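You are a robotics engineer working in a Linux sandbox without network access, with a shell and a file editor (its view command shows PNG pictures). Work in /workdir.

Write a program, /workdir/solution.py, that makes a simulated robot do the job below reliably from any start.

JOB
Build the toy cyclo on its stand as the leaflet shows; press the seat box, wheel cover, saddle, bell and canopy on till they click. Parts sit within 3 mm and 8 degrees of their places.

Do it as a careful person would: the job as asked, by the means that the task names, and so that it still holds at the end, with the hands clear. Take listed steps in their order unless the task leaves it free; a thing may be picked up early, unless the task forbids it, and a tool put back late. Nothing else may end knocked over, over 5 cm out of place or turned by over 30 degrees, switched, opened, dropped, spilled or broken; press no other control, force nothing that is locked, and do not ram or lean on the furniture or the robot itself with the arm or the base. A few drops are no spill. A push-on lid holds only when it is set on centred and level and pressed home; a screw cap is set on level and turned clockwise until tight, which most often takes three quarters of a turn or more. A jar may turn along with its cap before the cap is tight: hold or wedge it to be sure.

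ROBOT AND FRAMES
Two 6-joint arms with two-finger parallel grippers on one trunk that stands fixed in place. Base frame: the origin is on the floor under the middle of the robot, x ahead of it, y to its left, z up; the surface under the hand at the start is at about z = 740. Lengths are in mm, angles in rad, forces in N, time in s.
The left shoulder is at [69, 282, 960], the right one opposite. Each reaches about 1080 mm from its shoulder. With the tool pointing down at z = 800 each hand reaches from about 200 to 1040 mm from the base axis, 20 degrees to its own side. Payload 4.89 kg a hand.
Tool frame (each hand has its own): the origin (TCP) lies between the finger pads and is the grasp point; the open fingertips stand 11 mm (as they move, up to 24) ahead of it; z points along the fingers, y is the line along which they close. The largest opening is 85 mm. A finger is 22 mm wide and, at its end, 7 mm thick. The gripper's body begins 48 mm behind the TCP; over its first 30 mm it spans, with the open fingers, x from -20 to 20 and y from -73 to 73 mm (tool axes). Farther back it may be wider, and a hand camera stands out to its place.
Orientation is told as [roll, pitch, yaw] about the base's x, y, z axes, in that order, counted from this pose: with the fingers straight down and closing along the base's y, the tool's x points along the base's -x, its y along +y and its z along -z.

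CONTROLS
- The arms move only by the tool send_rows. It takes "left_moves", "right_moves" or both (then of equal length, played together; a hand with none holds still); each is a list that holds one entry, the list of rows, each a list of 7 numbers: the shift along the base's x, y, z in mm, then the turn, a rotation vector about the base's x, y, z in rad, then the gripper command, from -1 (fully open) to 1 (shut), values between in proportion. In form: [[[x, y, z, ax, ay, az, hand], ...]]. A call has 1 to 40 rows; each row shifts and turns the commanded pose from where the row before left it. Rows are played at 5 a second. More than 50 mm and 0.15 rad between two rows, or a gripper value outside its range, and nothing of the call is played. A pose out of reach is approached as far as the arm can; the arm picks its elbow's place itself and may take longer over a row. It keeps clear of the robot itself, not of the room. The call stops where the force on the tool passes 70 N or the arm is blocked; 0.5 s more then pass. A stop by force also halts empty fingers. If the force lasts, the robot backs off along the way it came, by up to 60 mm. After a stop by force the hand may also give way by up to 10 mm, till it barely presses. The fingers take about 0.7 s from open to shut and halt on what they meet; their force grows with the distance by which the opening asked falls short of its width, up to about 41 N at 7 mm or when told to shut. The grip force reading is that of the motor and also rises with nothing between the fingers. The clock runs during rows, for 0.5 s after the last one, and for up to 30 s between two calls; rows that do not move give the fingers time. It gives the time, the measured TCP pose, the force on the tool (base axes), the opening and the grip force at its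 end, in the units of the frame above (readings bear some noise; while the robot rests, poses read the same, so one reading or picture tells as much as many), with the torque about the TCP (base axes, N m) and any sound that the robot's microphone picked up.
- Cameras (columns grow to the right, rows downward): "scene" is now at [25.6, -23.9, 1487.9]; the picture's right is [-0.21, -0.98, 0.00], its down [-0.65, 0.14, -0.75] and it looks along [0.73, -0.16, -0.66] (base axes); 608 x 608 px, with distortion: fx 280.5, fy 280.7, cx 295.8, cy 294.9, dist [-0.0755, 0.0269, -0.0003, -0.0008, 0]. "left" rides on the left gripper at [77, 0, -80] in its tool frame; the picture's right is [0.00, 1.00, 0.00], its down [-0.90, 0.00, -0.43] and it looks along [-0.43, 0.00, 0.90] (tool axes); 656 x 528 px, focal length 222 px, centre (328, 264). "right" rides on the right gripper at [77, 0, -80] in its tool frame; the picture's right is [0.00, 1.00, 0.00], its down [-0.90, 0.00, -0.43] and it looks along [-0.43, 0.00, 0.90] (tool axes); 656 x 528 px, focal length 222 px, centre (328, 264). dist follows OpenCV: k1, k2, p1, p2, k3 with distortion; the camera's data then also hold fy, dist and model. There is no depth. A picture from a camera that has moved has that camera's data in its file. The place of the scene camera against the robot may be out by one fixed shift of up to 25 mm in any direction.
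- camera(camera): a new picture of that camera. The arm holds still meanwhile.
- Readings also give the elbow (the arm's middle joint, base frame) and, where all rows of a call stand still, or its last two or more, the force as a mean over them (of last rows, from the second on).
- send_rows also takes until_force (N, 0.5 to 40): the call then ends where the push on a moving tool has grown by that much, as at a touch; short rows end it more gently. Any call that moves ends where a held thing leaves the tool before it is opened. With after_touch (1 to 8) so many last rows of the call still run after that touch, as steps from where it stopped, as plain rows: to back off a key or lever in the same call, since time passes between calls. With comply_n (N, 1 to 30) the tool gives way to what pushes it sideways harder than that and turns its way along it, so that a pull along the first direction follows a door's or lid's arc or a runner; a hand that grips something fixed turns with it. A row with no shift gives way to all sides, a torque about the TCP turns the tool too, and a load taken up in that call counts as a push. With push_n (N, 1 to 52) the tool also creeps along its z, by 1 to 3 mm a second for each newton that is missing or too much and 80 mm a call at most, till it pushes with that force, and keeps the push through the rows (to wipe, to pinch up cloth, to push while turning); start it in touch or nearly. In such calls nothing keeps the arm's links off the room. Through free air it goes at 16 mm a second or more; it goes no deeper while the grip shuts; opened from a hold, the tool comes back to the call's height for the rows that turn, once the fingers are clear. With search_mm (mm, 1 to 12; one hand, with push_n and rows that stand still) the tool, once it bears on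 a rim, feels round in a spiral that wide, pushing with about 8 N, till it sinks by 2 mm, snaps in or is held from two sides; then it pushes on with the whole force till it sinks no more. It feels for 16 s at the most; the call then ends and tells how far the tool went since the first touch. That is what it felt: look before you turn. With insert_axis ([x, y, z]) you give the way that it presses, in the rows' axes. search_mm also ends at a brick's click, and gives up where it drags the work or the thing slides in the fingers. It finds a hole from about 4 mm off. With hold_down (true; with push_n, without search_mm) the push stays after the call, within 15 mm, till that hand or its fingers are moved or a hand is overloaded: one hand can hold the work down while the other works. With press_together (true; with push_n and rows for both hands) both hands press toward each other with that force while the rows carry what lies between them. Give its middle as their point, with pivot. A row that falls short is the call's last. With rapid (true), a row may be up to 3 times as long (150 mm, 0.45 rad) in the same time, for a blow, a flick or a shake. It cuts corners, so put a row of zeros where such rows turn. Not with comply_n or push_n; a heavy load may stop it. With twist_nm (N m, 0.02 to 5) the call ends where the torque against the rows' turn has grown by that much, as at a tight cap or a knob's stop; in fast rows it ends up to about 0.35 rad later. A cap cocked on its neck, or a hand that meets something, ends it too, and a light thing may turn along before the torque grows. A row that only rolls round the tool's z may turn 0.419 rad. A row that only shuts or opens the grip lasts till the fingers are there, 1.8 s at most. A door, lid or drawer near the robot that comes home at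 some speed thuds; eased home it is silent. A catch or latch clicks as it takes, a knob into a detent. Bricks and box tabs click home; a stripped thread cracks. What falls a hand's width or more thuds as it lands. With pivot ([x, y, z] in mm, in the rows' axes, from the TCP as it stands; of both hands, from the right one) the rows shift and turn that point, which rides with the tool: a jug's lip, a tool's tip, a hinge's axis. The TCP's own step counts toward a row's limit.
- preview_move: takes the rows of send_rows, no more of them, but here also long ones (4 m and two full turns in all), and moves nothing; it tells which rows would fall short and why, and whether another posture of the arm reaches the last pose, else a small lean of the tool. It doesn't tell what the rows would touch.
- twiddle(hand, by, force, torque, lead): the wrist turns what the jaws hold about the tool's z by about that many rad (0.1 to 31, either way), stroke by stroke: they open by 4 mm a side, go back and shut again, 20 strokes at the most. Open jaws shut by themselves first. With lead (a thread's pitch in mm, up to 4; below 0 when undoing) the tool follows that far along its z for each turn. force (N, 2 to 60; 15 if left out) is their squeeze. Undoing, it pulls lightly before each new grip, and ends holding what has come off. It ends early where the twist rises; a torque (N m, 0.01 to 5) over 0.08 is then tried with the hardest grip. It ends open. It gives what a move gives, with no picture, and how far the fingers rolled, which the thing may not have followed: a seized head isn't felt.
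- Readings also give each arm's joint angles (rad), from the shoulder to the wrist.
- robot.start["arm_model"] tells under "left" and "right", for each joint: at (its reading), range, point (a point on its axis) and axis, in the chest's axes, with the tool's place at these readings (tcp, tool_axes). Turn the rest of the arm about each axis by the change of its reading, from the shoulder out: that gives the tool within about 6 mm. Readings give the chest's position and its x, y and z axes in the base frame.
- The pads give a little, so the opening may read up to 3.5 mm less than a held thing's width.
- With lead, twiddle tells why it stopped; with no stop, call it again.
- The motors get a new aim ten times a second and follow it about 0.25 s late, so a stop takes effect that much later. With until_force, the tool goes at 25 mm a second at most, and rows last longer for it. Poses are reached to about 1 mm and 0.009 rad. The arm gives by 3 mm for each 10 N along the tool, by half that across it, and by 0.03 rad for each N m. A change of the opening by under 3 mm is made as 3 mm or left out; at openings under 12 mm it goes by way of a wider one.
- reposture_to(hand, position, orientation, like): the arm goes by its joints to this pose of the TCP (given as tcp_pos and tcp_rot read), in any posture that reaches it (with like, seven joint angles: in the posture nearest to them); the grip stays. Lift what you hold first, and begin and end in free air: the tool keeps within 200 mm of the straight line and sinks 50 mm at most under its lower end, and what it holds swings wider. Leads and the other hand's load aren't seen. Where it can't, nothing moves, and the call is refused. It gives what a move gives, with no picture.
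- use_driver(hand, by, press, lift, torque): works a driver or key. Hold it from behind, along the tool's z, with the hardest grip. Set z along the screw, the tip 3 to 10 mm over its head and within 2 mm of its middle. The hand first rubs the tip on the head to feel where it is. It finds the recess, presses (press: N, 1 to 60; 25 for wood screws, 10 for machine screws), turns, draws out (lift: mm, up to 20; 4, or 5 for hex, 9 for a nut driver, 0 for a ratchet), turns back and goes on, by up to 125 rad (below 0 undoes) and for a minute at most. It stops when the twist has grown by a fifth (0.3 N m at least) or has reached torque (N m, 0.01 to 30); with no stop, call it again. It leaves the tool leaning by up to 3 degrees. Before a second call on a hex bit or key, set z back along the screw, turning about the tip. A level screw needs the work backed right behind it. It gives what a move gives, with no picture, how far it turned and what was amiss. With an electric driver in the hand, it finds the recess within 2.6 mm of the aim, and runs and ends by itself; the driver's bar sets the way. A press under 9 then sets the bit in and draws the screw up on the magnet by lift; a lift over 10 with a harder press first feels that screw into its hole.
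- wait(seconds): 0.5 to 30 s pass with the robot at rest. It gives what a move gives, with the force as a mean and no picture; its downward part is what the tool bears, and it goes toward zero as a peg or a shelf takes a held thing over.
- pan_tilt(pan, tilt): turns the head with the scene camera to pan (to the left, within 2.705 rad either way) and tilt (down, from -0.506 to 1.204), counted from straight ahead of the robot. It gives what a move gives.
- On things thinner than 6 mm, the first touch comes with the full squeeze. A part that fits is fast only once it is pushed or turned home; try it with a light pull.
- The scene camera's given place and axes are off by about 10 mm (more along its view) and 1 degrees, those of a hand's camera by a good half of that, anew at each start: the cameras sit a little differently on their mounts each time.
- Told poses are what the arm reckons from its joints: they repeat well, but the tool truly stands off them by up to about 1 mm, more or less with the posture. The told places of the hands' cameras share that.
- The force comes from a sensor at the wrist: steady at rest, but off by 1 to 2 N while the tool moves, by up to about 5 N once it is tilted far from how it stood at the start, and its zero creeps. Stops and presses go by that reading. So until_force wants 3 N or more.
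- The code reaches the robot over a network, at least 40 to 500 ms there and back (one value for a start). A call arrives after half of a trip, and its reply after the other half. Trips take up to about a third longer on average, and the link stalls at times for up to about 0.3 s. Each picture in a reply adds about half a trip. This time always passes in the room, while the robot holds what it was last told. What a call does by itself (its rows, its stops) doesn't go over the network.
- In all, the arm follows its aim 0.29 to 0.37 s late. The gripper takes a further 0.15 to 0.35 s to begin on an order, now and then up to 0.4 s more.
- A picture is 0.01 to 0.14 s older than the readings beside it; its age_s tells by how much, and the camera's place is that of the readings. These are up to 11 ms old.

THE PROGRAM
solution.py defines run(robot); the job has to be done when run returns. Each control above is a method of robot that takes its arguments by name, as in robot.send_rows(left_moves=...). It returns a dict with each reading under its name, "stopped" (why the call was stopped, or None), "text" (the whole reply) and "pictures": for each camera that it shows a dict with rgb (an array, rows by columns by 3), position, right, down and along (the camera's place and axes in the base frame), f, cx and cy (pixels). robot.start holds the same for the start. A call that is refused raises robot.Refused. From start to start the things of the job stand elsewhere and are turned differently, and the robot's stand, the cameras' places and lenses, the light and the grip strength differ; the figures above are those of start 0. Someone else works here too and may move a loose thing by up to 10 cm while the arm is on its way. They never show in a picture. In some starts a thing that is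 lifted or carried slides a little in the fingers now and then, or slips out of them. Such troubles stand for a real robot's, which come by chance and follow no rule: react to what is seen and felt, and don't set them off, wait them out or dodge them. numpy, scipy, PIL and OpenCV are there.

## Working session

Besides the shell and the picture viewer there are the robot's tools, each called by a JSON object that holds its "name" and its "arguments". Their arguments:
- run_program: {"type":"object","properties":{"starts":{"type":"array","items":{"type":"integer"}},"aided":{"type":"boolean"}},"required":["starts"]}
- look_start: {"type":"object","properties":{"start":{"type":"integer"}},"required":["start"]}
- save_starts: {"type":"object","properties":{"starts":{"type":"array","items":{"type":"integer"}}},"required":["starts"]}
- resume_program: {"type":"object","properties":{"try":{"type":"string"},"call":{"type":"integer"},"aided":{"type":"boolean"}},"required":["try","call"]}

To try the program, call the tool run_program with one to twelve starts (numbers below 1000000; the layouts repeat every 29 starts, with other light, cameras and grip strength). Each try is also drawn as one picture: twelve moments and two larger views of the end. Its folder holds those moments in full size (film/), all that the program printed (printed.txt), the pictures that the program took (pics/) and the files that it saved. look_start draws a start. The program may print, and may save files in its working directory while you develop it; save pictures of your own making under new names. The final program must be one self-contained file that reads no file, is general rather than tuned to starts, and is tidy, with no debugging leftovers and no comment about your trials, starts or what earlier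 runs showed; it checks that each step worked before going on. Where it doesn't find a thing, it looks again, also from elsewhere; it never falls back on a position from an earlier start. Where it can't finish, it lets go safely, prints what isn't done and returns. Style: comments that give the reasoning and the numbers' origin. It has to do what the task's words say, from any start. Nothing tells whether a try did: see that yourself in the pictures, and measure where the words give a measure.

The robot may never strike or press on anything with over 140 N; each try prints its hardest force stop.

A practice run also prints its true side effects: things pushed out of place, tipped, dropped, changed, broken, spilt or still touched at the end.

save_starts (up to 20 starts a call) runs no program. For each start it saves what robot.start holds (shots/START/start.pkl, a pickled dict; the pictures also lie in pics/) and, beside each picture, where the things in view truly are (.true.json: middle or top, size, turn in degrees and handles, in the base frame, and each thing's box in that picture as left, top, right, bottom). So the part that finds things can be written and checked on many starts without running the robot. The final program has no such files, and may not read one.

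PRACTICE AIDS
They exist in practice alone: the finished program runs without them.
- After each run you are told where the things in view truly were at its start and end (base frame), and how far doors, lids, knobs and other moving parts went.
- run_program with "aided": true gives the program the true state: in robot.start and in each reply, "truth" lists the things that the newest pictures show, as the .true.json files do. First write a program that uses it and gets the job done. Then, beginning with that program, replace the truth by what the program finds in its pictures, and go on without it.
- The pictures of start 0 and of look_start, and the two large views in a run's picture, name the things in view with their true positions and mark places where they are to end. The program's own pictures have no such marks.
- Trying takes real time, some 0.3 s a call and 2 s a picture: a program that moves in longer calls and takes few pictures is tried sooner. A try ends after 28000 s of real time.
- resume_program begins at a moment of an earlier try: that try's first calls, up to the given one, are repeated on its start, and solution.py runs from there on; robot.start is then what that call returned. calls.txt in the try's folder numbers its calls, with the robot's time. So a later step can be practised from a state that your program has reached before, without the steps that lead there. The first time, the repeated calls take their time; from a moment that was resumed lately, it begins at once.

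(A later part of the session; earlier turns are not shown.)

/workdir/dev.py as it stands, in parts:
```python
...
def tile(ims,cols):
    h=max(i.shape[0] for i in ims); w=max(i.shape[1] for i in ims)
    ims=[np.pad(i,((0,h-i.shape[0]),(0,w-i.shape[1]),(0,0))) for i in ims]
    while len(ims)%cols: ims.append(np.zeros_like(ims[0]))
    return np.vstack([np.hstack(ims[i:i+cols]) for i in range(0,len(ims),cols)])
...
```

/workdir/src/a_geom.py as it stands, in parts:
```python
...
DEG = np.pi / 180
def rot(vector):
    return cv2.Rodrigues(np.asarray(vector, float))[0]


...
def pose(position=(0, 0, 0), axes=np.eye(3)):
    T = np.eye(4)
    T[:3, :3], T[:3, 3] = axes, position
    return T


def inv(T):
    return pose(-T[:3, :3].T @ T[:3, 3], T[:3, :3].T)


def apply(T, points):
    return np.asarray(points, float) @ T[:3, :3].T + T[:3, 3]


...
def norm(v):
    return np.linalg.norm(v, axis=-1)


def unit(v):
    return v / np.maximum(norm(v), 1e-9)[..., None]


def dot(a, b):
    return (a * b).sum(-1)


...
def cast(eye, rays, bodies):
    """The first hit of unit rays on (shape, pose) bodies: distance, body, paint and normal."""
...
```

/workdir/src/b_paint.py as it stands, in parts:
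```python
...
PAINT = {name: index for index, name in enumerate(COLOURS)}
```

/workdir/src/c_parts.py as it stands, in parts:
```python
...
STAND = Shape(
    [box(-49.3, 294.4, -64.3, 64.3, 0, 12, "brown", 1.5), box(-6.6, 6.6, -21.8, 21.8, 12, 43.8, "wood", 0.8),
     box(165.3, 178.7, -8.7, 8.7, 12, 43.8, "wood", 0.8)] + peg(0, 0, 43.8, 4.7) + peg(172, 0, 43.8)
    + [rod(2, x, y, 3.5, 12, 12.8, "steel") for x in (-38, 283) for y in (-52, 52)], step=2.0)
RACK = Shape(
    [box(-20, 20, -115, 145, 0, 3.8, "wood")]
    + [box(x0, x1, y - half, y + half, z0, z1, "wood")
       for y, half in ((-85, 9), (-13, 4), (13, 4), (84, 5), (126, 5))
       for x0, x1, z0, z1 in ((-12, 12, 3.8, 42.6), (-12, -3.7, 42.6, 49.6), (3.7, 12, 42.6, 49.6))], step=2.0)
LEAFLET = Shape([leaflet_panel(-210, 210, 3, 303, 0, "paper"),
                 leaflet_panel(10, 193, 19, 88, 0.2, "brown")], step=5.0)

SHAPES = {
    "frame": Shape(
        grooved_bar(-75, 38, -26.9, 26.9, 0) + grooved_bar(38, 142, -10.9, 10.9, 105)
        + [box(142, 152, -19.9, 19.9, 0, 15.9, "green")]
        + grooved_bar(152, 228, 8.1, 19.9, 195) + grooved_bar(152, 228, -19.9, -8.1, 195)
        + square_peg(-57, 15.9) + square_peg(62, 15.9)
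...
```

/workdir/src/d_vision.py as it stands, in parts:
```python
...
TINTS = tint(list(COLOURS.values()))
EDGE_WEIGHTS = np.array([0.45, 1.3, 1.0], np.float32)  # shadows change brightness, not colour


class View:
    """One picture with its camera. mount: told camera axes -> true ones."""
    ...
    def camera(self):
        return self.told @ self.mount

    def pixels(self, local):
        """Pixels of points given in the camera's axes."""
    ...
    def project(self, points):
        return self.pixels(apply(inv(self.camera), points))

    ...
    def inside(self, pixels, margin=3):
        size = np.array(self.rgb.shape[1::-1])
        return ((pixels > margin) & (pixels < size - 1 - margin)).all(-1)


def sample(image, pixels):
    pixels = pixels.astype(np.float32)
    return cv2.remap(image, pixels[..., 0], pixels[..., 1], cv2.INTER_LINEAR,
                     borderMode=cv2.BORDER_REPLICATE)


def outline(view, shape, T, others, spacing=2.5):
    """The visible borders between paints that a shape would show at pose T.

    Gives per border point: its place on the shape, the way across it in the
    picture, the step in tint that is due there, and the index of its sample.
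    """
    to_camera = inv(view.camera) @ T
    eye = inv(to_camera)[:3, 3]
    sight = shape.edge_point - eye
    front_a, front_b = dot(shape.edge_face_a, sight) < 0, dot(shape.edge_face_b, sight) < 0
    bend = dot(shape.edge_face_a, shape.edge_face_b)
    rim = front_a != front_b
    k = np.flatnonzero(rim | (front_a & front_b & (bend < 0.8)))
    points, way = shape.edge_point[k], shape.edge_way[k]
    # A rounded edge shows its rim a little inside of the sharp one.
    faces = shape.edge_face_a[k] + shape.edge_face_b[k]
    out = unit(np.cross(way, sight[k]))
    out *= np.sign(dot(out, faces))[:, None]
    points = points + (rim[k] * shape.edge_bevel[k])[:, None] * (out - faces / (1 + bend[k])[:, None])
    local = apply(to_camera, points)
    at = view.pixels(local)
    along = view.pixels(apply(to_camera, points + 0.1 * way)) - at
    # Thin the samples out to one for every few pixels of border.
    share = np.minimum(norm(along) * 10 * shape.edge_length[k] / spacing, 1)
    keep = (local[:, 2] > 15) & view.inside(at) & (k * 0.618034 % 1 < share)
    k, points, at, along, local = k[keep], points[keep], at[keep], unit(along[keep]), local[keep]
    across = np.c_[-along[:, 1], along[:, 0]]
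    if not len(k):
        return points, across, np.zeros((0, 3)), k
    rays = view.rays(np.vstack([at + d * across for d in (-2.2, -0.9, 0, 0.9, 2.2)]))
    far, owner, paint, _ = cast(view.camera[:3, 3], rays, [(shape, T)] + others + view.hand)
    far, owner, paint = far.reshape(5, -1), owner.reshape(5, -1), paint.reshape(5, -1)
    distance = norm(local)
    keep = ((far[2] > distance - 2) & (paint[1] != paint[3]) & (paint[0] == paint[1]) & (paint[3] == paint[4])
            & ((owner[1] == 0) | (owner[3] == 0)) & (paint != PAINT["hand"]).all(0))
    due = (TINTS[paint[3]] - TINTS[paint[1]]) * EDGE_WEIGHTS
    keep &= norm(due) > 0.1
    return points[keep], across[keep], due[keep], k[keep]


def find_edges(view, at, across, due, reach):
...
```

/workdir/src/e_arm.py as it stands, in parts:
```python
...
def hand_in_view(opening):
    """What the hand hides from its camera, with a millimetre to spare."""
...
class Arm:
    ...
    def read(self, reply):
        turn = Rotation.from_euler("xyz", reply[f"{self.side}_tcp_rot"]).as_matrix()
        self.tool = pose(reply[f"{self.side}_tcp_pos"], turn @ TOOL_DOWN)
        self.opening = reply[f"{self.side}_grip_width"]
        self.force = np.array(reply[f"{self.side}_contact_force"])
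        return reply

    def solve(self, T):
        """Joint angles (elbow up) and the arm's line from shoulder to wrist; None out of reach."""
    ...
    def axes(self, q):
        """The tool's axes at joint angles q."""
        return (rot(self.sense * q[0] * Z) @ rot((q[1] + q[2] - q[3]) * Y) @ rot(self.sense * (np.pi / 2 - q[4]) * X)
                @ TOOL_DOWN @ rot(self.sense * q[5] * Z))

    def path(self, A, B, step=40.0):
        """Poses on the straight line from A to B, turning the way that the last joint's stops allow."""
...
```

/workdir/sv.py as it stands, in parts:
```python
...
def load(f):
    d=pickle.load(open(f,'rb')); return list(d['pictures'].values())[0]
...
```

View /workdir/start0/pics/000_scene.png

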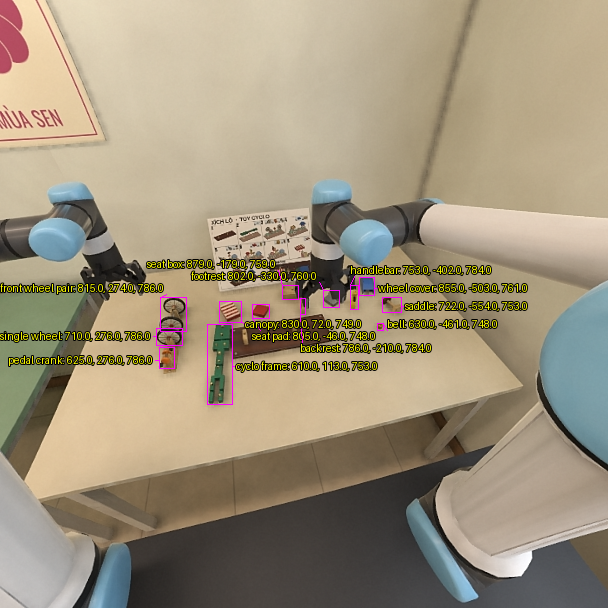

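```bash
cd /workdir; ls runs/008_start29 runs/008_start29/*/ runs/007_start2 runs/006_start2 shots/3 shots/3/pics; python3 tab.py | head -80; cat tab.py
```

```text
runs/006_start2:
backrest_0.pkl
backrest_1.pkl
backrest_2.pkl
backrest_3.pkl
backrest_4.pkl
bell_0.pkl
bell_1.pkl
bell_2.pkl
bell_3.pkl
bell_5.pkl
calls.txt
canopy_0.pkl
canopy_1.pkl
canopy_2.pkl
canopy_3.pkl
canopy_4.pkl
film
film.png
footrest_0.pkl
footrest_1.pkl
footrest_2.pkl
footrest_3.pkl
footrest_4.pkl
frame0_0.pkl
frame0_1.pkl
frame0_2.pkl
frame0_3.pkl
frame0_5.pkl
frame1_0.pkl
frame1_1.pkl
frame1_2.pkl
frame1_3.pkl
frame1_5.pkl
frame2_0.pkl
frame2_1.pkl
frame2_2.pkl
frame2_3.pkl
frame2_5.pkl
front_wheel_pair_0.pkl
front_wheel_pair_1.pkl
front_wheel_pair_2.pkl
front_wheel_pair_3.pkl
front_wheel_pair_4.pkl
handlebar_0.pkl
handlebar_1.pkl
handlebar_2.pkl
handlebar_3.pkl
handlebar_4.pkl
pedal_crank_0.pkl
pedal_crank_1.pkl
pedal_crank_2.pkl
pedal_crank_3.pkl
pedal_crank_4.pkl
pics
printed.txt
saddle_0.pkl
saddle_1.pkl
saddle_2.pkl
saddle_3.pkl
saddle_5.pkl
seat_box_0.pkl
seat_box_1.pkl
seat_box_2.pkl
seat_box_3.pkl
seat_box_4.pkl
seat_pad_0.pkl
seat_pad_1.pkl
seat_pad_2.pkl
seat_pad_3.pkl
seat_pad_4.pkl
single_wheel_0.pkl
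single_wheel_1.pkl
single_wheel_2.pkl
single_wheel_3.pkl
single_wheel_4.pkl
solution.py
standf_0.pkl
standf_1.pkl
standf_2.pkl
standf_3.pkl
standf_4.pkl
standr_0.pkl
standr_1.pkl
standr_2.pkl
standr_3.pkl
standr_4.pkl
wheel_cover_0.pkl
wheel_cover_1.pkl
wheel_cover_2.pkl
wheel_cover_3.pkl
wheel_cover_5.pkl

runs/007_start2:
calls.txt
film
film.png
g0_0.pkl
g0_15.pkl
g0_30.pkl
g0_50.pkl
g0_68.pkl
g0_85.pkl
g1_30.pkl
g1_85.pkl
held_back.pkl
held_bar.pkl
held_bell.pkl
held_canopy.pkl
held_cover.pkl
held_foot.pkl
held_frame.pkl
held_pad.pkl
held_seat_box.pkl
own_0.pkl
own_15.pkl
own_30.pkl
own_50.pkl
own_68.pkl
own_85.pkl
pics
printed.txt
solution.py
under_back.pkl
under_bar.pkl
under_bell.pkl
under_canopy.pkl
under_cover.pkl
under_foot.pkl
under_frame0.pkl
under_frame1.pkl
under_frame2.pkl
under_pad.pkl
under_seat_box.pkl

runs/008_start29:
calls.txt
film
film.png
pics
printed.txt
solution.py
survey.pkl

runs/008_start29/film/:
00_0s.png
01_0s.png
02_6s.png
03_6s.png
04_6s.png
05_11s.png
06_11s.png
07_17s.png
08_17s.png
09_17s.png
10_20s.png
11_20s.png

runs/008_start29/pics/:
000_left.json
000_left.png
000_right.json
000_right.png
000_scene.json
000_scene.png
003_left.json
003_left.png
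006_left.json
006_left.png
008_left.json
008_left.png
011_left.json
011_left.png
013_right.json
013_right.png
015_right.json
015_right.png
018_right.json
018_right.png
020_right.json
020_right.png

shots/3:
pics
start.pkl

shots/3/pics:
000_left.json
000_left.png
000_left.true.json
000_right.json
000_right.png
000_right.true.json
000_scene.json
000_scene.png
000_scene.true.json
cyclo frame
  0:610,113,753 174/0 | 1:593,361,753 -63/0 | 2:636,250,753 160/0 | 3:488,177,753 -84/0 | 4:493,109,753 -149/0 | 5:461,168,753 28/0 | 6:631,245,753 -6/0 | 7:941,79,753 -87/0 | 8:852,159,753 7/0 | 9:540,220,753 135/0 | 10:570,181,753 -164/0 | 11:668,25,753 -123/0 | 12:767,155,753 -18/0 | 13:742,149,753 9/0 | 14:837,246,753 14/0 | 15:694,119,753 -166/0 | 16:347,132,753 105/0 | 17:545,64,753 -175/0 | 18:485,64,753 -150/0 | 19:425,137,753 12/0 | 20:774,221,753 -1/0 | 21:571,41,753 43/0 | 22:925,169,753 4/0 | 23:551,203,753 18/0 | 24:551,155,753 172/0 | 25:714,210,753 -167/0 | 26:641,241,753 -9/0 | 27:694,205,753 -3/0 | 28:666,154,753 -2/0
  sizes {(303.0, 54.0, 26.0)} {(740.0, 766.0)}
front wheel pair
  0:815,274,786 -90/15 | 1:865,374,786 -90/15 | 2:715,424,786 -90/15 | 3:765,374,786 -90/15 | 4:815,324,786 -90/15 | 5:715,374,786 -90/15 | 6:765,374,786 -90/15 | 7:865,425,786 -90/15 | 8:915,274,786 -90/15 | 9:815,224,786 -90/15 | 10:865,324,786 -90/15 | 11:915,224,786 -90/15 | 12:815,324,786 -90/15 | 13:865,274,786 -90/15 | 14:865,374,786 -90/15 | 15:915,274,786 -90/15 | 16:715,325,786 -90/15 | 17:715,225,786 -90/15 | 18:815,274,786 -90/15 | 19:715,324,786 -90/15 | 20:815,324,786 -90/15 | 21:865,274,786 -90/15 | 22:965,275,786 -90/15 | 23:765,374,786 -90/15 | 24:815,274,786 -90/15 | 25:865,374,786 -90/15 | 26:765,374,786 -90/15 | 27:765,324,786 -90/15 | 28:765,325,786 -90/15
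  sizes {(80.0, 110.0, 80.0)} {(737.0, 835.0)}
pedal crank
  0:625,276,786 -90/15 | 1:675,376,786 -90/15 | 2:525,426,786 -90/15 | 3:575,376,786 -90/15 | 4:625,326,786 -90/15 | 5:525,376,786 -90/15 | 6:575,376,786 -90/15 | 7:675,426,786 -90/15 | 8:725,276,786 -90/15 | 9:625,226,786 -90/15 | 10:675,326,786 -90/15 | 11:725,226,786 -90/15 | 12:625,326,786 -90/15 | 13:675,276,786 -90/15 | 14:675,376,786 -90/15 | 15:725,276,786 -90/15 | 16:525,326,786 -90/15 | 17:525,226,786 -90/15 | 18:625,276,786 -90/15 | 19:525,326,786 -90/15 | 20:625,326,786 -90/15 | 21:675,276,786 -90/15 | 22:775,276,786 -90/15 | 23:575,376,786 -90/15 | 24:625,276,786 -90/15 | 25:675,376,786 -90/15 | 26:575,376,786 -90/15 | 27:575,326,786 -90/15 | 28:575,326,786 -90/15
  sizes {(40.0, 68.0, 28.0)} {(767.0, 805.0)}
single wheel
  0:710,276,786 -90/15 | 1:760,376,786 -90/15 | 2:610,426,786 -90/15 | 3:660,376,786 -90/15 | 4:710,326,786 -90/15 | 5:610,376,786 -90/15 | 6:660,376,786 -90/15 | 7:760,426,786 -90/15 | 8:810,276,786 -90/15 | 9:710,226,786 -90/15 | 10:760,326,786 -90/15 | 11:810,226,786 -90/15 | 12:710,326,786 -90/15 | 13:760,276,786 -90/15 | 14:760,376,786 -90/15 | 15:810,276,786 -90/15 | 16:610,326,786 -90/15 | 17:610,226,786 -90/15 | 18:710,276,786 -90/15 | 19:610,326,786 -90/15 | 20:710,326,786 -90/15 | 21:760,276,786 -90/15 | 22:860,276,786 -90/15 | 23:660,376,786 -90/15 | 24:710,276,786 -90/15 | 25:760,376,786 -90/15 | 26:660,376,786 -90/15 | 27:660,326,786 -90/15 | 28:660,326,786 -90/15
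  sizes {(80.0, 40.0, 80.0)} {(737.0, 835.0)}
footrest
  0:802,-330,760 121/0 | 1:788,-229,760 -151/0 | 2:598,-207,760 -82/0 | 3:892,-225,760 -55/0 | 4:770,-107,760 155/0 | 5:716,259,760 -76/0 | 6:655,-277,760 -133/0 | 7:549,-18,760 -151/0 | 8:739,-458,760 9/0 | 9:771,-300,760 -109/0 | 10:908,-323,760 170/0 | 11:944,-23,760 -26/0 | 12:512,-119,760 -40/0 | 13:788,-330,760 165/0 | 14:934,-10,760 170/0 | 15:962,-278,760 -51/0 | 16:791,91,760 -171/0 | 17:710,-403,760 27/0 | 18:778,132,760 -10/0 | 19:869,-384,760 -115/0 | 20:822,-316,760 -152/0 | 21:767,-377,760 87/0 | 22:648,-122,760 83/0 | 23:766,-102,760 104/0 | 24:828,-344,760 -12/0 | 25:925,65,760 8/0 | 26:838,5,760 -75/0 | 27:499,-117,760 22/0 | 28:752,-210,760 163/0
  sizes {(40.0, 54.0, 40.0)} {(740.0, 780.0)}
handlebar
  0:753,-402,784 -113/0 | 1:765,-341,784 -89/0 | 2:536,-268,784 -103/0 | 3:667,-397,784 -72/0 | 4:835,-316,784 -88/0 | 5:544,-392,784 -98/0 | 6:625,-365,784 -123/0 | 7:911,-212,784 -94/0 | 8:832,-450,784 -127/0 | 9:618,-413,784 -59/0 | 10:726,-322,784 -71/0 | 11:931,-517,784 -95/0 | 12:749,-416,784 -69/0 | 13:830,-394,784 -93/0 | 14:736,-341,784 -70/0 | 15:733,-357,784 -105/0 | 16:717,-409,784 -101/0 | 17:504,-475,784 -100/0 | 18:803,-437,784 -88/0 | 19:681,-296,784 -61/0 | 20:654,-391,784 -96/0 | 21:711,-519,784 -62/0 | 22:811,-507,784 -109/0 | 23:610,-263,784 -108/0 | 24:762,-418,784 -81/0 | 25:904,-286,784 -112/0 | 26:803,-299,784 -105/0 | 27:650,-335,784 -116/0 | 28:628,-394,784 -95/0
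  sizes {(20.0, 84.0, 89.0)} {(740.0, 829.0)}
seat pad
  0:805,-46,748 -30/0 | 1:831,-445,748 -149/0 | 2:767,-204,748 173/0 | 3:913,-357,748 124/0 | 4:728,-295,748 -130/0 | 5:872,-225,748 60/0 | 6:831,-43,748 79/0 | 7:847,50,748 -41/0 | 8:961,-123,748 -32/0 | 9:817,-154,748 105/0 | 10:897,77,748 -2/0 | 11:675,-307,748 87/0 | 12:791,-202,748 -133/0 | 13:866,-62,748 49/0 | 14:842,-47,748 103/0 | 15:616,-211,748 -58/0 | 16:511,-430,748 -93/0 | 17:685,-206,748 56/0 | 18:879,-49,748 165/0 | 19:425,-232,748 137/0 | 20:538,-468,748 -92/0 | 21:890,-363,748 8/0 | 22:743,-344,748 -25/0 | 23:620,-421,748 0/0 | 24:810,-488,748 107/0 | 25:810,-439,748 43/0 | 26:768,-109,748 42/0 | 27:800,-158,748 -102/0 | 28:692,-498,748 -88/0
  sizes {(50.0, 50.0, 17.0)} {(740.0, 757.0)}
backrest
  0:786,-210,784 -107/0 | 1:946,-349,784 0/0 | 2:679,-193,784 127/0 | 3:708,-313,784 136/0 | 4:619,-279,784 76/0 | 5:659,-207,784 -113/0 | 6:724,38,784 39/0 | 7:746,-245,784 -121/0 | 8:721,-306,784 0/0 | 9:751,-418,784 -135/0 | 10:847,-45,784 -55/0 | 11:978,-328,784 17/0 | 12:813,-275,784 -116/0 | 13:827,-263,784 -115/0 | 14:878,-238,784 -41/0 | 15:653,-293,784 -128/0 | 16:431,-303,784 66/0 | 17:656,-581,784 -142/0 | 18:760,-304,784 -84/0 | 19:738,-446,784 151/0 | 20:613,-264,784 -83/0 | 21:562,-388,784 106/0 | 22:611,-198,784 -1/0 | 23:799,-331,784 -141/0 | 24:483,-270,784 12/0 | 25:935,-159,784 136/0 | 26:624,-288,784 167/0 | 27:429,-154,784 -168/0 | 28:827,-300,784 -154/0
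  sizes {(19.0, 54.0, 89.0)} {(740.0, 829.0)}
seat box
  0:879,-179,759 82/0 | 1:687,-480,759 24/0 | 2:419,-15,759 -161/0 | 3:738,-226,759 99/0 | 4:578,-420,759 -125/0 | 5:348,-371,759 76/0 | 6:666,-459,759 127/0 | 7:841,-82,759 68/0 | 8:636,-249,759 -6/0 | 9:484,-380,759 156/0 | 10:942,-188,759 -147/0 | 11:894,-399,759 -49/0 | 12:545,-321,759 48/0 | 13:999,-384,759 32/0 | 14:950,-425,759 -94/0 | 15:904,-157,759 -59/0 | 16:524,-330,759 174/0 | 17:442,-324,759 13/0 | 18:660,-607,759 52/0 | 19:598,-483,759 -126/0 | 20:809,-96,759 -87/0 | 21:880,-195,759 -12/0 | 22:940,-354,759 65/0 | 23:467,-376,759 109/0 | 24:555,-171,759 80/0 | 25:841,-132,759 93/0 | 26:431,-273,759 107/0 | 27:540,-425,759 -143/0 | 28:456,-94,759 65/0
  sizes {(68.0, 54.0, 38.0)} {(740.0, 778.0)}
wheel cover
  0:855,-503,761 166/0 | 1:897,18,761 -20/0 | 2:446,-347,761 -156/0 | 3:780,40,761 30/0 | 4:540,-180,761 163/0 | 5:744,-83,761 -164/0 | 6:455,-377,761 -133/0 | 7:673,-349,761 -98/0 | 8:789,-594,761 -75/0 | 9:590,-518,761 -173/0 | 10:546,-82,761 79/0 | 11:901,-133,761 -169/0 | 12:896,-370,761 77/0 | 13:610,-254,761 111/0 | 14:496,-412,761 45/0 | 15:785,-444,761 136/0 | 16:724,-306,761 -29/0 | 17:776,-245,761 -86/0 | 18:511,-278,761 -155/0 | 19:370,-83,761 173/0 | 20:565,-145,761 -79/0 | 21:663,-353,761 148/0 | 22:928,-212,761 -95/0 | 23:497,-142,761 76/0 | 24:731,-339,761 91/0 | 25:619,-180,761 -45/0 | 26:580,-404,761 -52/0 | 27:844,-297,761 -66/0 | 28:588,-578,761 -147/0
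  sizes {(94.0, 47.0, 43.0)} {(740.0, 782.0)}
saddle
  0:722,-554,753 111/90 | 1:574,-230,753 1/90 | 2:638,-408,753 -30/90 | 3:570,-272,753 -19/90 | 4:877,-151,753 31/90 | 5:790,-417,753 -3/90 | 6:840,-137,753 58/90 | 7:622,-143,753 144/90 | 8:958,-326,753 -83/90 | 9:835,-561,753 136/90 | 10:630,-201,753 -173/90 | 11:873,-674,753 84/90 | 12:520,-222,753 -113/90 | 13:687,-473,753 -23/90 | 14:605,-474,753 167/90 | 15:853,-272,753 140/90 | 16:630,-528,753 46/90 | 17:542,-573,753 -98/90 | 18:743,-383,753 -88/90 | 19:525,-319,753 23/90 | 20:764,-467,753 120/90 | 21:617,-206,753 -28/90 | 22:931,-493,753 147/90 | 23:426,-267,753 -78/90 | 24:542,-501,753 -1/90 | 25:529,-59,753 66/90 | 26:710,-257,753 161/90 | 27:519,-233,753 86/89 | 28:446,-260,753 -175/90
  sizes {(44.0, 30.0, 68.0)} {(734.0, 772.0)}
bell
  0:630,-461,748 117/0 | 1:684,-197,748 101/0 | 2:711,-298,748 36/0 | 3:828,-289,748 46/0 | 4:918,-234,748 -41/0 | 5:433,-357,748 -116/0 | 6:795,-386,748 -128/0 | 7:928,-302,748 -126/0 | 8:886,-242,748 -151/0 | 9:746,-476,748 -74/0 | 10:653,-283,748 -130/0 | 11:716,-577,748 -137/0 | 12:695,-244,748 -162/0 | 13:789,-469,748 12/0 | 14:669,-224,748 9/0 | 15:800,-574,748 46/0 | 16:366,-183,748 -71/0 | 17:500,-521,748 -80/0 | 18:891,-338,748 9/0 | 19:647,-135,748 -10/0 | 20:942,-414,748 39/0 | 21:887,-464,748 48/0 | 22:985,-268,748 175/0 | 23:699,-327,748 54/0 | 24:660,-604,748 154/0 | 25:813,-212,748 135/0 | 26:427,-183,748 172/0 | 27:622,-279,748 108/0 | 28:565,-243,748 -64/0
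  sizes {(18.0, 18.0, 16.0)} {(740.0, 756.0)}
canopy
  0:830,72,749 20/0 | 1:911,199,749 -93/0 | 2:684,39,749 -84/0 | 3:463,-45,749 -35/0 | 4:785,187,749 -144/0 | 5:695,25,749 -101/0 | 6:416,3,749 69/0 | 7:590,204,749 -114/0 | 8:950,-1,749 97/0 | 9:773,106,749 -117/0 | 10:937,174,749 -112/0 | 11:966,89,749 -4/0 | 12:841,-51,749 140/0 | 13:560,-54,749 87/0 | 14:559,28,749 120/0 | 15:927,55,749 166/0 | 16:740,-190,749 121/0 | 17:726,-95,749 47/0 | 18:861,-252,749 95/0 | 19:682,93,749 77/0 | 20:543,102,749 -2/0 | 21:868,-72,749 54/0 | 22:934,5,749 177/0 | 23:752,185,749 92/0 | 24:794,-6,749 -93/0 | 25:549,57,749 87/0 | 26:756,89,749 -9/0 | 27:469,56,749 -11/0 | 28:790,-14,749 123/0
  sizes {(82.0, 54.0, 19.0)} {(740.0, 759.0)}
leaflet
  2:927,-11,873 -95/0 | 3:1008,45,873 -89/0 | 9:1004,-235,873 -101/0
  sizes {(420.0, 193.0, 265.0)} {(740.0, 1005.0)}
import json,glob,collections,pickle
T=collections.defaultdict(dict)
for s in range(29):
    for f in glob.glob(f'shots/{s}/pics/*.true.json'):
        for t in json.load(open(f))['things']:
            T[t['name']][s]=t
for n in T:
    print(n)
    print('  '+' | '.join(f"{s}:{int(t['centre'][0])},{int(t['centre'][1])},{int(t['centre'][2])} {int(t['yaw'])}/{t['tilt']}" for s,t in sorted(T[n].items())))
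    print('  sizes',set(tuple(t['size']) for t in T[n].values()), set(tuple(t['foot_top_z']) for t in T[n].values()))
```

```bash
cd /workdir; cat > sv2.py <<'E'
from dev import *
import sys
s=sys.argv[1]
out,te,ts=pickle.load(open(f'runs/008_start{s}/survey.pkl','rb'))
ims=[o[1]['rgb'][:,:,::-1] for o in out]
cv2.imwrite('v/a.png',tile([ims[i] for i in (0,1,2,7,6,5)],3))
for n,t in te.items(): print(n,t)
E
rm -f v/a.png; python3 sv2.py 32
```

```text
cyclo frame {'name': 'cyclo frame', 'centre': [488.0, 177.0, 753.0], 'size': [303.0, 54.0, 26.0], 'yaw': -84.0, 'tilt': 0, 'foot_top_z': [740.0, 766.0]}
front wheel pair {'name': 'front wheel pair', 'centre': [765.0, 374.0, 786.0], 'size': [80.0, 110.0, 80.0], 'yaw': -90.0, 'tilt': 15, 'foot_top_z': [737.0, 835.0]}
pedal crank {'name': 'pedal crank', 'centre': [575.0, 376.0, 786.0], 'size': [40.0, 68.0, 28.0], 'yaw': -90.0, 'tilt': 15, 'foot_top_z': [767.0, 805.0]}
single wheel {'name': 'single wheel', 'centre': [660.0, 376.0, 786.0], 'size': [80.0, 40.0, 80.0], 'yaw': -90.0, 'tilt': 15, 'foot_top_z': [737.0, 835.0]}
footrest {'name': 'footrest', 'centre': [892.0, -225.0, 760.0], 'size': [40.0, 54.0, 40.0], 'yaw': -55.0, 'tilt': 0, 'foot_top_z': [740.0, 780.0]}
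handlebar {'name': 'handlebar', 'centre': [667.0, -397.0, 784.0], 'size': [20.0, 84.0, 89.0], 'yaw': -72.0, 'tilt': 0, 'foot_top_z': [740.0, 829.0]}
seat pad {'name': 'seat pad', 'centre': [913.0, -357.0, 748.0], 'size': [50.0, 50.0, 17.0], 'yaw': 124.0, 'tilt': 0, 'foot_top_z': [740.0, 757.0]}
backrest {'name': 'backrest', 'centre': [708.0, -313.0, 784.0], 'size': [19.0, 54.0, 89.0], 'yaw': 136.0, 'tilt': 0, 'foot_top_z': [740.0, 829.0]}
seat box {'name': 'seat box', 'centre': [738.0, -226.0, 759.0], 'size': [68.0, 54.0, 38.0], 'yaw': 99.0, 'tilt': 0, 'foot_top_z': [740.0, 778.0]}
wheel cover {'name': 'wheel cover', 'centre': [780.0, 40.0, 761.0], 'size': [94.0, 47.0, 43.0], 'yaw': 30.0, 'tilt': 0, 'foot_top_z': [740.0, 782.0]}
saddle {'name': 'saddle', 'centre': [570.0, -272.0, 753.0], 'size': [44.0, 30.0, 68.0], 'yaw': -19.0, 'tilt': 90, 'foot_top_z': [734.0, 772.0]}
bell {'name': 'bell', 'centre': [828.0, -289.0, 748.0], 'size': [18.0, 18.0, 16.0], 'yaw': 46.0, 'tilt': 0, 'foot_top_z': [740.0, 756.0]}
canopy {'name': 'canopy', 'centre': [463.0, -45.0, 749.0], 'size': [82.0, 54.0, 19.0], 'yaw': -35.0, 'tilt': 0, 'foot_top_z': [740.0, 759.0]}
leaflet {'name': 'leaflet', 'centre': [1008.0, 45.0, 873.0], 'size': [420.0, 193.0, 265.0], 'yaw': -89.0, 'tilt': 0, 'foot_top_z': [740.0, 1005.0]}
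```

View /workdir/v/a.png

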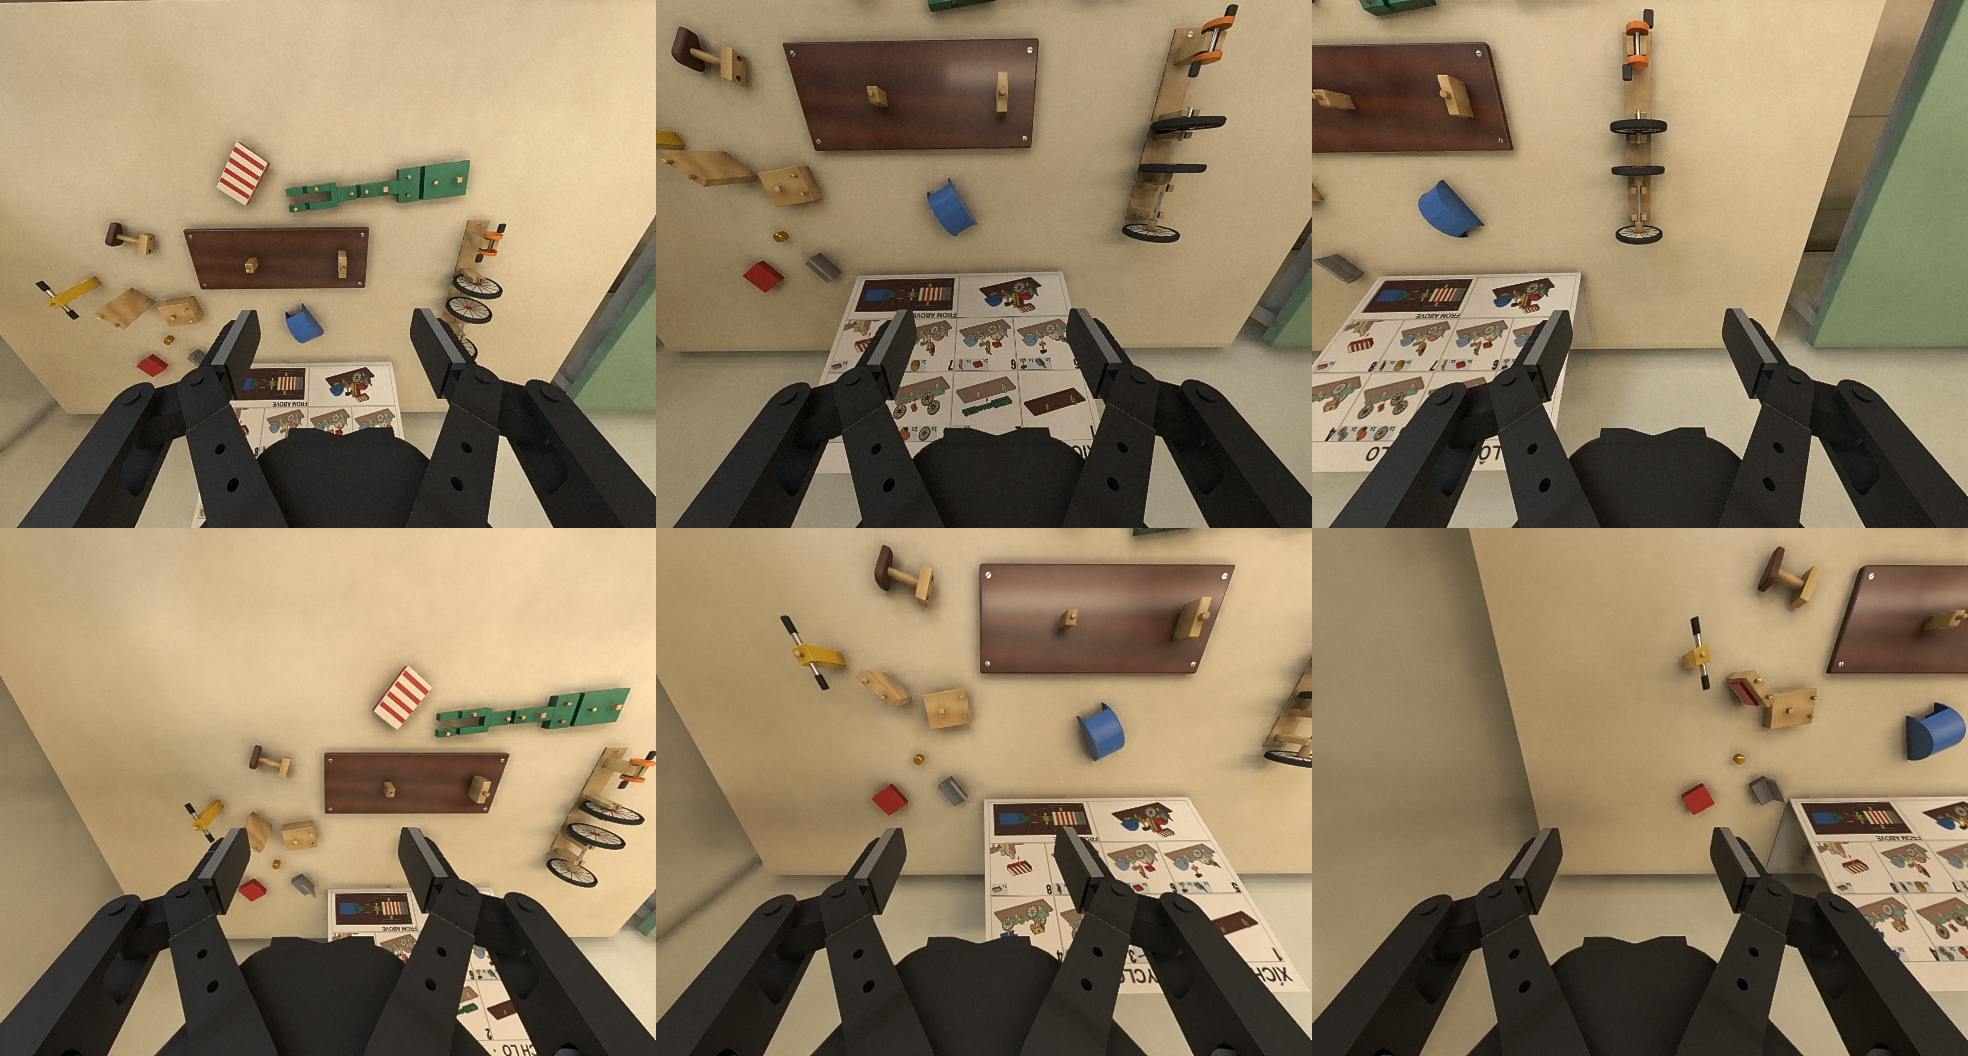

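```bash
cd /workdir; cp -r src src_old; python3 - <<'E'
import re
s=open('src/d_vision.py').read()
head=s[:s.index('def outline(')]
new='''def outline(view, shape, T, others, spacing=2.5):
    """The visible borders that a shape would show at pose T.

    Gives per border point: its place on the shape, the way across it in the
    picture, the step in tint that is due there, and whether it is a mere crease
    within one paint, which shows by its shading alone.
    """
    to_camera = inv(view.camera) @ T
    eye = inv(to_camera)[:3, 3]
    sight = shape.edge_point - eye
    front_a, front_b = dot(shape.edge_face_a, sight) < 0, dot(shape.edge_face_b, sight) < 0
    bend = dot(shape.edge_face_a, shape.edge_face_b)
    rim = front_a != front_b
    k = np.flatnonzero(rim | (front_a & front_b & (bend < 0.8)))
    points, way = shape.edge_point[k], shape.edge_way[k]
    # A rounded edge shows its rim a little inside of the sharp one.
    faces = shape.edge_face_a[k] + shape.edge_face_b[k]
    out = unit(np.cross(way, sight[k]))
    out *= np.sign(dot(out, faces))[:, None]
    points = points + (rim[k] * shape.edge_bevel[k])[:, None] * (out - faces / (1 + bend[k])[:, None])
    local = apply(to_camera, points)
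    at = view.pixels(local)
    along = view.pixels(apply(to_camera, points + 0.1 * way)) - at
    # Thin the samples out to one for every few pixels of border.
    share = np.minimum(norm(along) * 10 * shape.edge_length[k] / spacing, 1)
    keep = (local[:, 2] > 15) & view.inside(at) & (k * 0.618034 % 1 < share)
    points, at, along, distance = points[keep], at[keep], unit(along[keep]), norm(local[keep])
    across = np.c_[-along[:, 1], along[:, 0]]
    if not len(points):
        return points, across, points, np.zeros(0, bool)
    rays = view.rays(np.vstack([at + d * across for d in (-2.2, -0.9, 0, 0.9, 2.2)]))
    far, owner, paint, normal = cast(view.camera[:3, 3], rays, [(shape, T)] + others + view.hand)
    far, owner, paint, normal = far.reshape(5, -1), owner.reshape(5, -1), paint.reshape(5, -1), normal.reshape(5, -1, 3)
    due = (TINTS[paint[3]] - TINTS[paint[1]]) * EDGE_WEIGHTS
    crease = paint[1] == paint[3]
    due[crease] = CREASE_STEP
    keep = ((far[2] > distance - 2) & (paint[0] == paint[1]) & (paint[3] == paint[4])
            & ((owner[1] == 0) | (owner[3] == 0)) & (paint != PAINT["hand"]).all(0)
            & np.where(crease, (dot(normal[1], normal[3]) < 0.6) & (owner[1] >= 0), norm(due) > 0.1))
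    return points[keep], across[keep], due[keep], crease[keep]


def find_edges(view, at, across, due, crease, reach):
    """Searches across each border point for its step: pixel and clearness (0 to 1)."""
    t = np.arange(-reach - 1, reach + 1.01, 0.5)
    profile = sample(view.tints, at[:, None] + t[:, None] * across[:, None]) * EDGE_WEIGHTS
    step = profile[:, 4:] - profile[:, :-4]
    t = t[2:-2]
    response = dot(step, unit(due)[:, None])
    response[crease] = np.abs(response[crease])  # either face may be the brighter one
    response *= np.clip(response / (norm(step) + 1e-6), 0, 1)  # steps of another colour count less
    strength = np.minimum(response / (0.5 * norm(due)[:, None]), 1.5)
    peak = np.zeros_like(response, bool)
    peak[:, 1:-1] = (response[:, 1:-1] >= response[:, :-2]) & (response[:, 1:-1] > response[:, 2:])
    score = np.where(peak, strength * np.exp(-0.5 * (t / reach) ** 2), 0)
    best = score.argmax(1)
    clear = np.where(score.max(1) > 0, np.clip(strength[np.arange(len(at)), best], 0, 1), 0)
    found = at + t[best][:, None] * across
    # The logarithm draws a blurred edge to its dark side, so the fine place is the
    # centroid of the step in the plain values, with brightness again counting less.
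    u = np.arange(-2, 2.01, 0.5)
    for _ in range(2):
        values = sample(view.light, found[:, None] + u[:, None] * across[:, None])
        rise = values[:, -2:].mean(1) - values[:, :2].mean(1)
        grey = unit(values.mean(1))
        rise -= (0.85 * ~crease * dot(rise, grey))[:, None] * grey
        slope = np.maximum(dot(np.diff(values, axis=1), rise[:, None]), 0) ** 2
        found += (slope @ (u[1:] - 0.25) / (slope.sum(1) + 1e-6))[:, None] * across
    return found, clear


class Freedom:
    """A rigid motion that a fit may give to the named bodies, or to the cameras of some views.

    shift and turn are the spreads expected along and about the frame's axes.
    """

    def __init__(self, moves, shift, turn, frame=None):
        self.moves, self.frame = moves, frame
        self.spread = np.r_[np.broadcast_to(shift, 3), np.broadcast_to(turn, 3)] + 1e-6
        self.amount = np.zeros(6)

    @property
    def motion(self):
        return pose(self.amount[:3], rot(self.amount[3:]))


class Support:
    """How well the pictures bear out a body's borders."""

    def __init__(self):
        self.borders = self.matched = self.evidence = 0.0

    def add(self, matched, crease):
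        self.borders += (~crease).sum()
        self.matched += matched[~crease].sum()
        self.evidence += (matched - 0.4).sum()  # by chance, some 0.2 to 0.3 of the points match

    @property
    def share(self):
        return self.matched / max(self.borders, 1)


def fit(views, poses, freedoms, reaches=(6, 3, 2)):
    """Moves bodies and cameras till the bodies' borders lie on the pictures' edges.

    Gives the new poses and the support of each body that was free. reaches are the
    pixels searched on either side of a border in each round.
    """
    start, poses, mounts = poses, dict(poses), [view.mount for view in views]
    cameras_free = any(f.frame is None for f in freedoms)
    names = [n for n in poses if cameras_free or any(n in f.moves for f in freedoms)]
    spread = np.concatenate([f.spread for f in freedoms])
    for reach in reaches:
        borders = []
        for view, name in itertools.product(views, names):
            others = [(SHAPES[n], T) for n, T in poses.items() if n != name]
            points, across, due, crease = outline(view, SHAPES[name], poses[name], others)
            if len(points) > 3:
                at = view.project(apply(poses[name], points))
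                borders.append((view, name, points, across, crease, *find_edges(view, at, across, due, crease, reach)))
        for _ in range(4):
            amounts = np.concatenate([f.amount for f in freedoms])
            normal, pull = np.diag(spread ** -2), amounts / spread ** 2
            support = {name: Support() for name in names}
            for view, name, points, across, crease, found, clear in borders:
                world = apply(poses[name], points)
                local = apply(inv(view.camera), world)
                miss = dot(view.pixels(local) - found, across)
                slope = across * view.f / local[:, 2:]
                slope = np.c_[slope, -dot(slope, local[:, :2]) / local[:, 2]] @ view.camera[:3, :3].T
                jacobian = np.zeros((len(miss), len(spread)))
                for k, f in enumerate(freedoms):
                    if name in f.moves or view in f.moves:
                        frame, sign = (view.camera, -1) if f.frame is None else (f.frame, 1)
                        lever = np.cross(world - frame[:3, 3], slope)
                        jacobian[:, 6 * k:6 * k + 6] = sign * np.c_[slope @ frame[:3, :3], lever @ frame[:3, :3]]
                # An edge is found to 0.4 px, and those of one body in one picture share an error of 0.08 px.
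                weight = clear ** 2 * np.where(crease, 0.3, 1) / (1 + (miss / (0.25 * reach)) ** 2)
                weight /= 0.4 ** 2 + 0.08 ** 2 * len(miss)
                normal += jacobian.T @ (jacobian * weight[:, None])
                pull += jacobian.T @ (weight * miss)
                support[name].add(clear * np.exp(-0.5 * (miss / 0.8) ** 2), crease)
            for f, change in zip(freedoms, np.linalg.solve(normal, pull).reshape(-1, 6)):
                f.amount = f.amount - change
            for name in names:
                poses[name] = start[name]
                for f in freedoms:
                    if name in f.moves:
                        poses[name] = f.frame @ f.motion @ inv(f.frame) @ poses[name]
            for view, mount in zip(views, mounts):
                view.mount = functools.reduce(np.matmul, [f.motion for f in freedoms if view in f.moves], mount)
    return poses, support
'''
head=head.replace("EDGE_WEIGHTS = np.array([0.45, 1.3, 1.0], np.float32)  # shadows change brightness, not colour\n","EDGE_WEIGHTS = np.array([0.45, 1.3, 1.0], np.float32)  # shadows change brightness, not colour\nCREASE_STEP = (0.12, 0, 0)  # two faces of one paint differ by about a quarter in brightness\n")
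open('src/d_vision.py','w').write(head+new)
s=open('src/c_parts.py').read()
s=s.replace('SHAPES = {\n','SHAPES = {\n    "stand": STAND, "rack": RACK, "leaflet": LEAFLET,\n')
open('src/c_parts.py','w').write(s)
E
mv src/e_arm.py src/f_arm.py
cat > dev.py <<'E'
import pickle,glob,json,sys,os,time
for _f in sorted(glob.glob('/workdir/src/[a-y]_*.py')): exec(compile(open(_f).read(),_f,'exec'))
np.set_printoptions(precision=2,suppress=True,linewidth=170)
def loadview(f):
    d=pickle.load(open(f,'rb')); side,p=list(d['pictures'].items())[0]
    v=View(p,side); v.d=d; v.name=os.path.basename(f)[:-4]; return v
def tile(ims,cols):
    h=max(i.shape[0] for i in ims); w=max(i.shape[1] for i in ims)
    ims=[np.pad(i,((0,h-i.shape[0]),(0,w-i.shape[1]),(0,0))) for i in ims]
    while len(ims)%cols: ims.append(np.zeros_like(ims[0]))
    return np.vstack([np.hstack(ims[i:i+cols]) for i in range(0,len(ims),cols)])
def yawpose(x,y,z,deg): return pose((x,y,z),rot(Z*deg*DEG))
def survey(s):
    out,te,ts=pickle.load(open(f'/workdir/runs/008_start{s}/survey.pkl','rb'))
    views=[]
    for side,p,tool,op in out:
        v=View(p,side); v.hand=[(hand_in_view(round(op)),tool)]; views.append(v)
    return views,te
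def truth_poses(te):
    P={}
    for n,t in te.items():
        n={'cyclo frame':'frame'}.get(n,n); c=np.array(t['centre']); R=rot(Z*t['yaw']*DEG)
        if n=='leaflet':
            R=rot(Z*(t['yaw']-90)*DEG); P[n]=pose(np.r_[c[:2],740]+R@(96.5,0,0),R); continue
        if n=='saddle' and t['tilt']>45: continue
        if n in('single wheel','pedal crank','front wheel pair'): P[n]=pose(c,R@rot(-15*DEG*Y)); continue
        m=SHAPES[n].middle
        P[n]=pose(np.r_[c[:2],740]-R@(m[0],m[1],0),R)
    if 'single wheel' in P: P['rack']=yawpose(*P['single wheel'][:2,3],740,-90)
    return P
def overlay(v,poses,S=1,crop=None,names=None):
    im=cv2.resize(v.rgb[:,:,::-1].clip(0,255).astype('u1'),None,fx=S,fy=S,interpolation=cv2.INTER_CUBIC)
    for n,T in poses.items():
        if names and n not in names: continue
        pts,ac,due,cr=outline(v,SHAPES[n],T,[(SHAPES[m],U) for m,U in poses.items() if m!=n])
        for p,c in zip((v.project(apply(T,pts))+0.5)*S,cr):
            x,y=int(p[0]),int(p[1]); im[y:y+1+(S>2),x:x+1+(S>2)]=(255,255,0) if c else (255,0,255)
    if crop is not None: im=im[int(crop[1]*S):int(crop[3]*S),int(crop[0]*S):int(crop[2]*S)]
    return im
def show(T): return f"{np.round(T[:3,3],1)} {np.round(Rotation.from_matrix(T[:3,:3]).as_euler('xyz',degrees=True),1)}"
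STARTS=[29,32,34,36,37,40,42,45,51,52]
E
cat > t2.py <<'E'
from dev import *
views,te=survey(32); P=truth_poses(te)
ims=[overlay(views[i],P,1.5) for i in (1,6)]
v=views[1]; g=np.stack(np.meshgrid(np.arange(656),np.arange(528)),-1).reshape(-1,2).astype(float)
t=time.time(); far=cast(v.camera[:3,3],v.rays(g),v.hand)[0].reshape(528,656); print(time.time()-t)
m=cv2.resize(np.isfinite(far).astype('u1'),None,fx=1.5,fy=1.5); ims[0][cv2.morphologyEx(m,cv2.MORPH_GRADIENT,np.ones((2,2)))>0]=(0,255,0)
cv2.imwrite('v/a.png',tile(ims,2))
E
rm -f v/a.png; python3 t2.py
```

```text
0.6109015941619873
```

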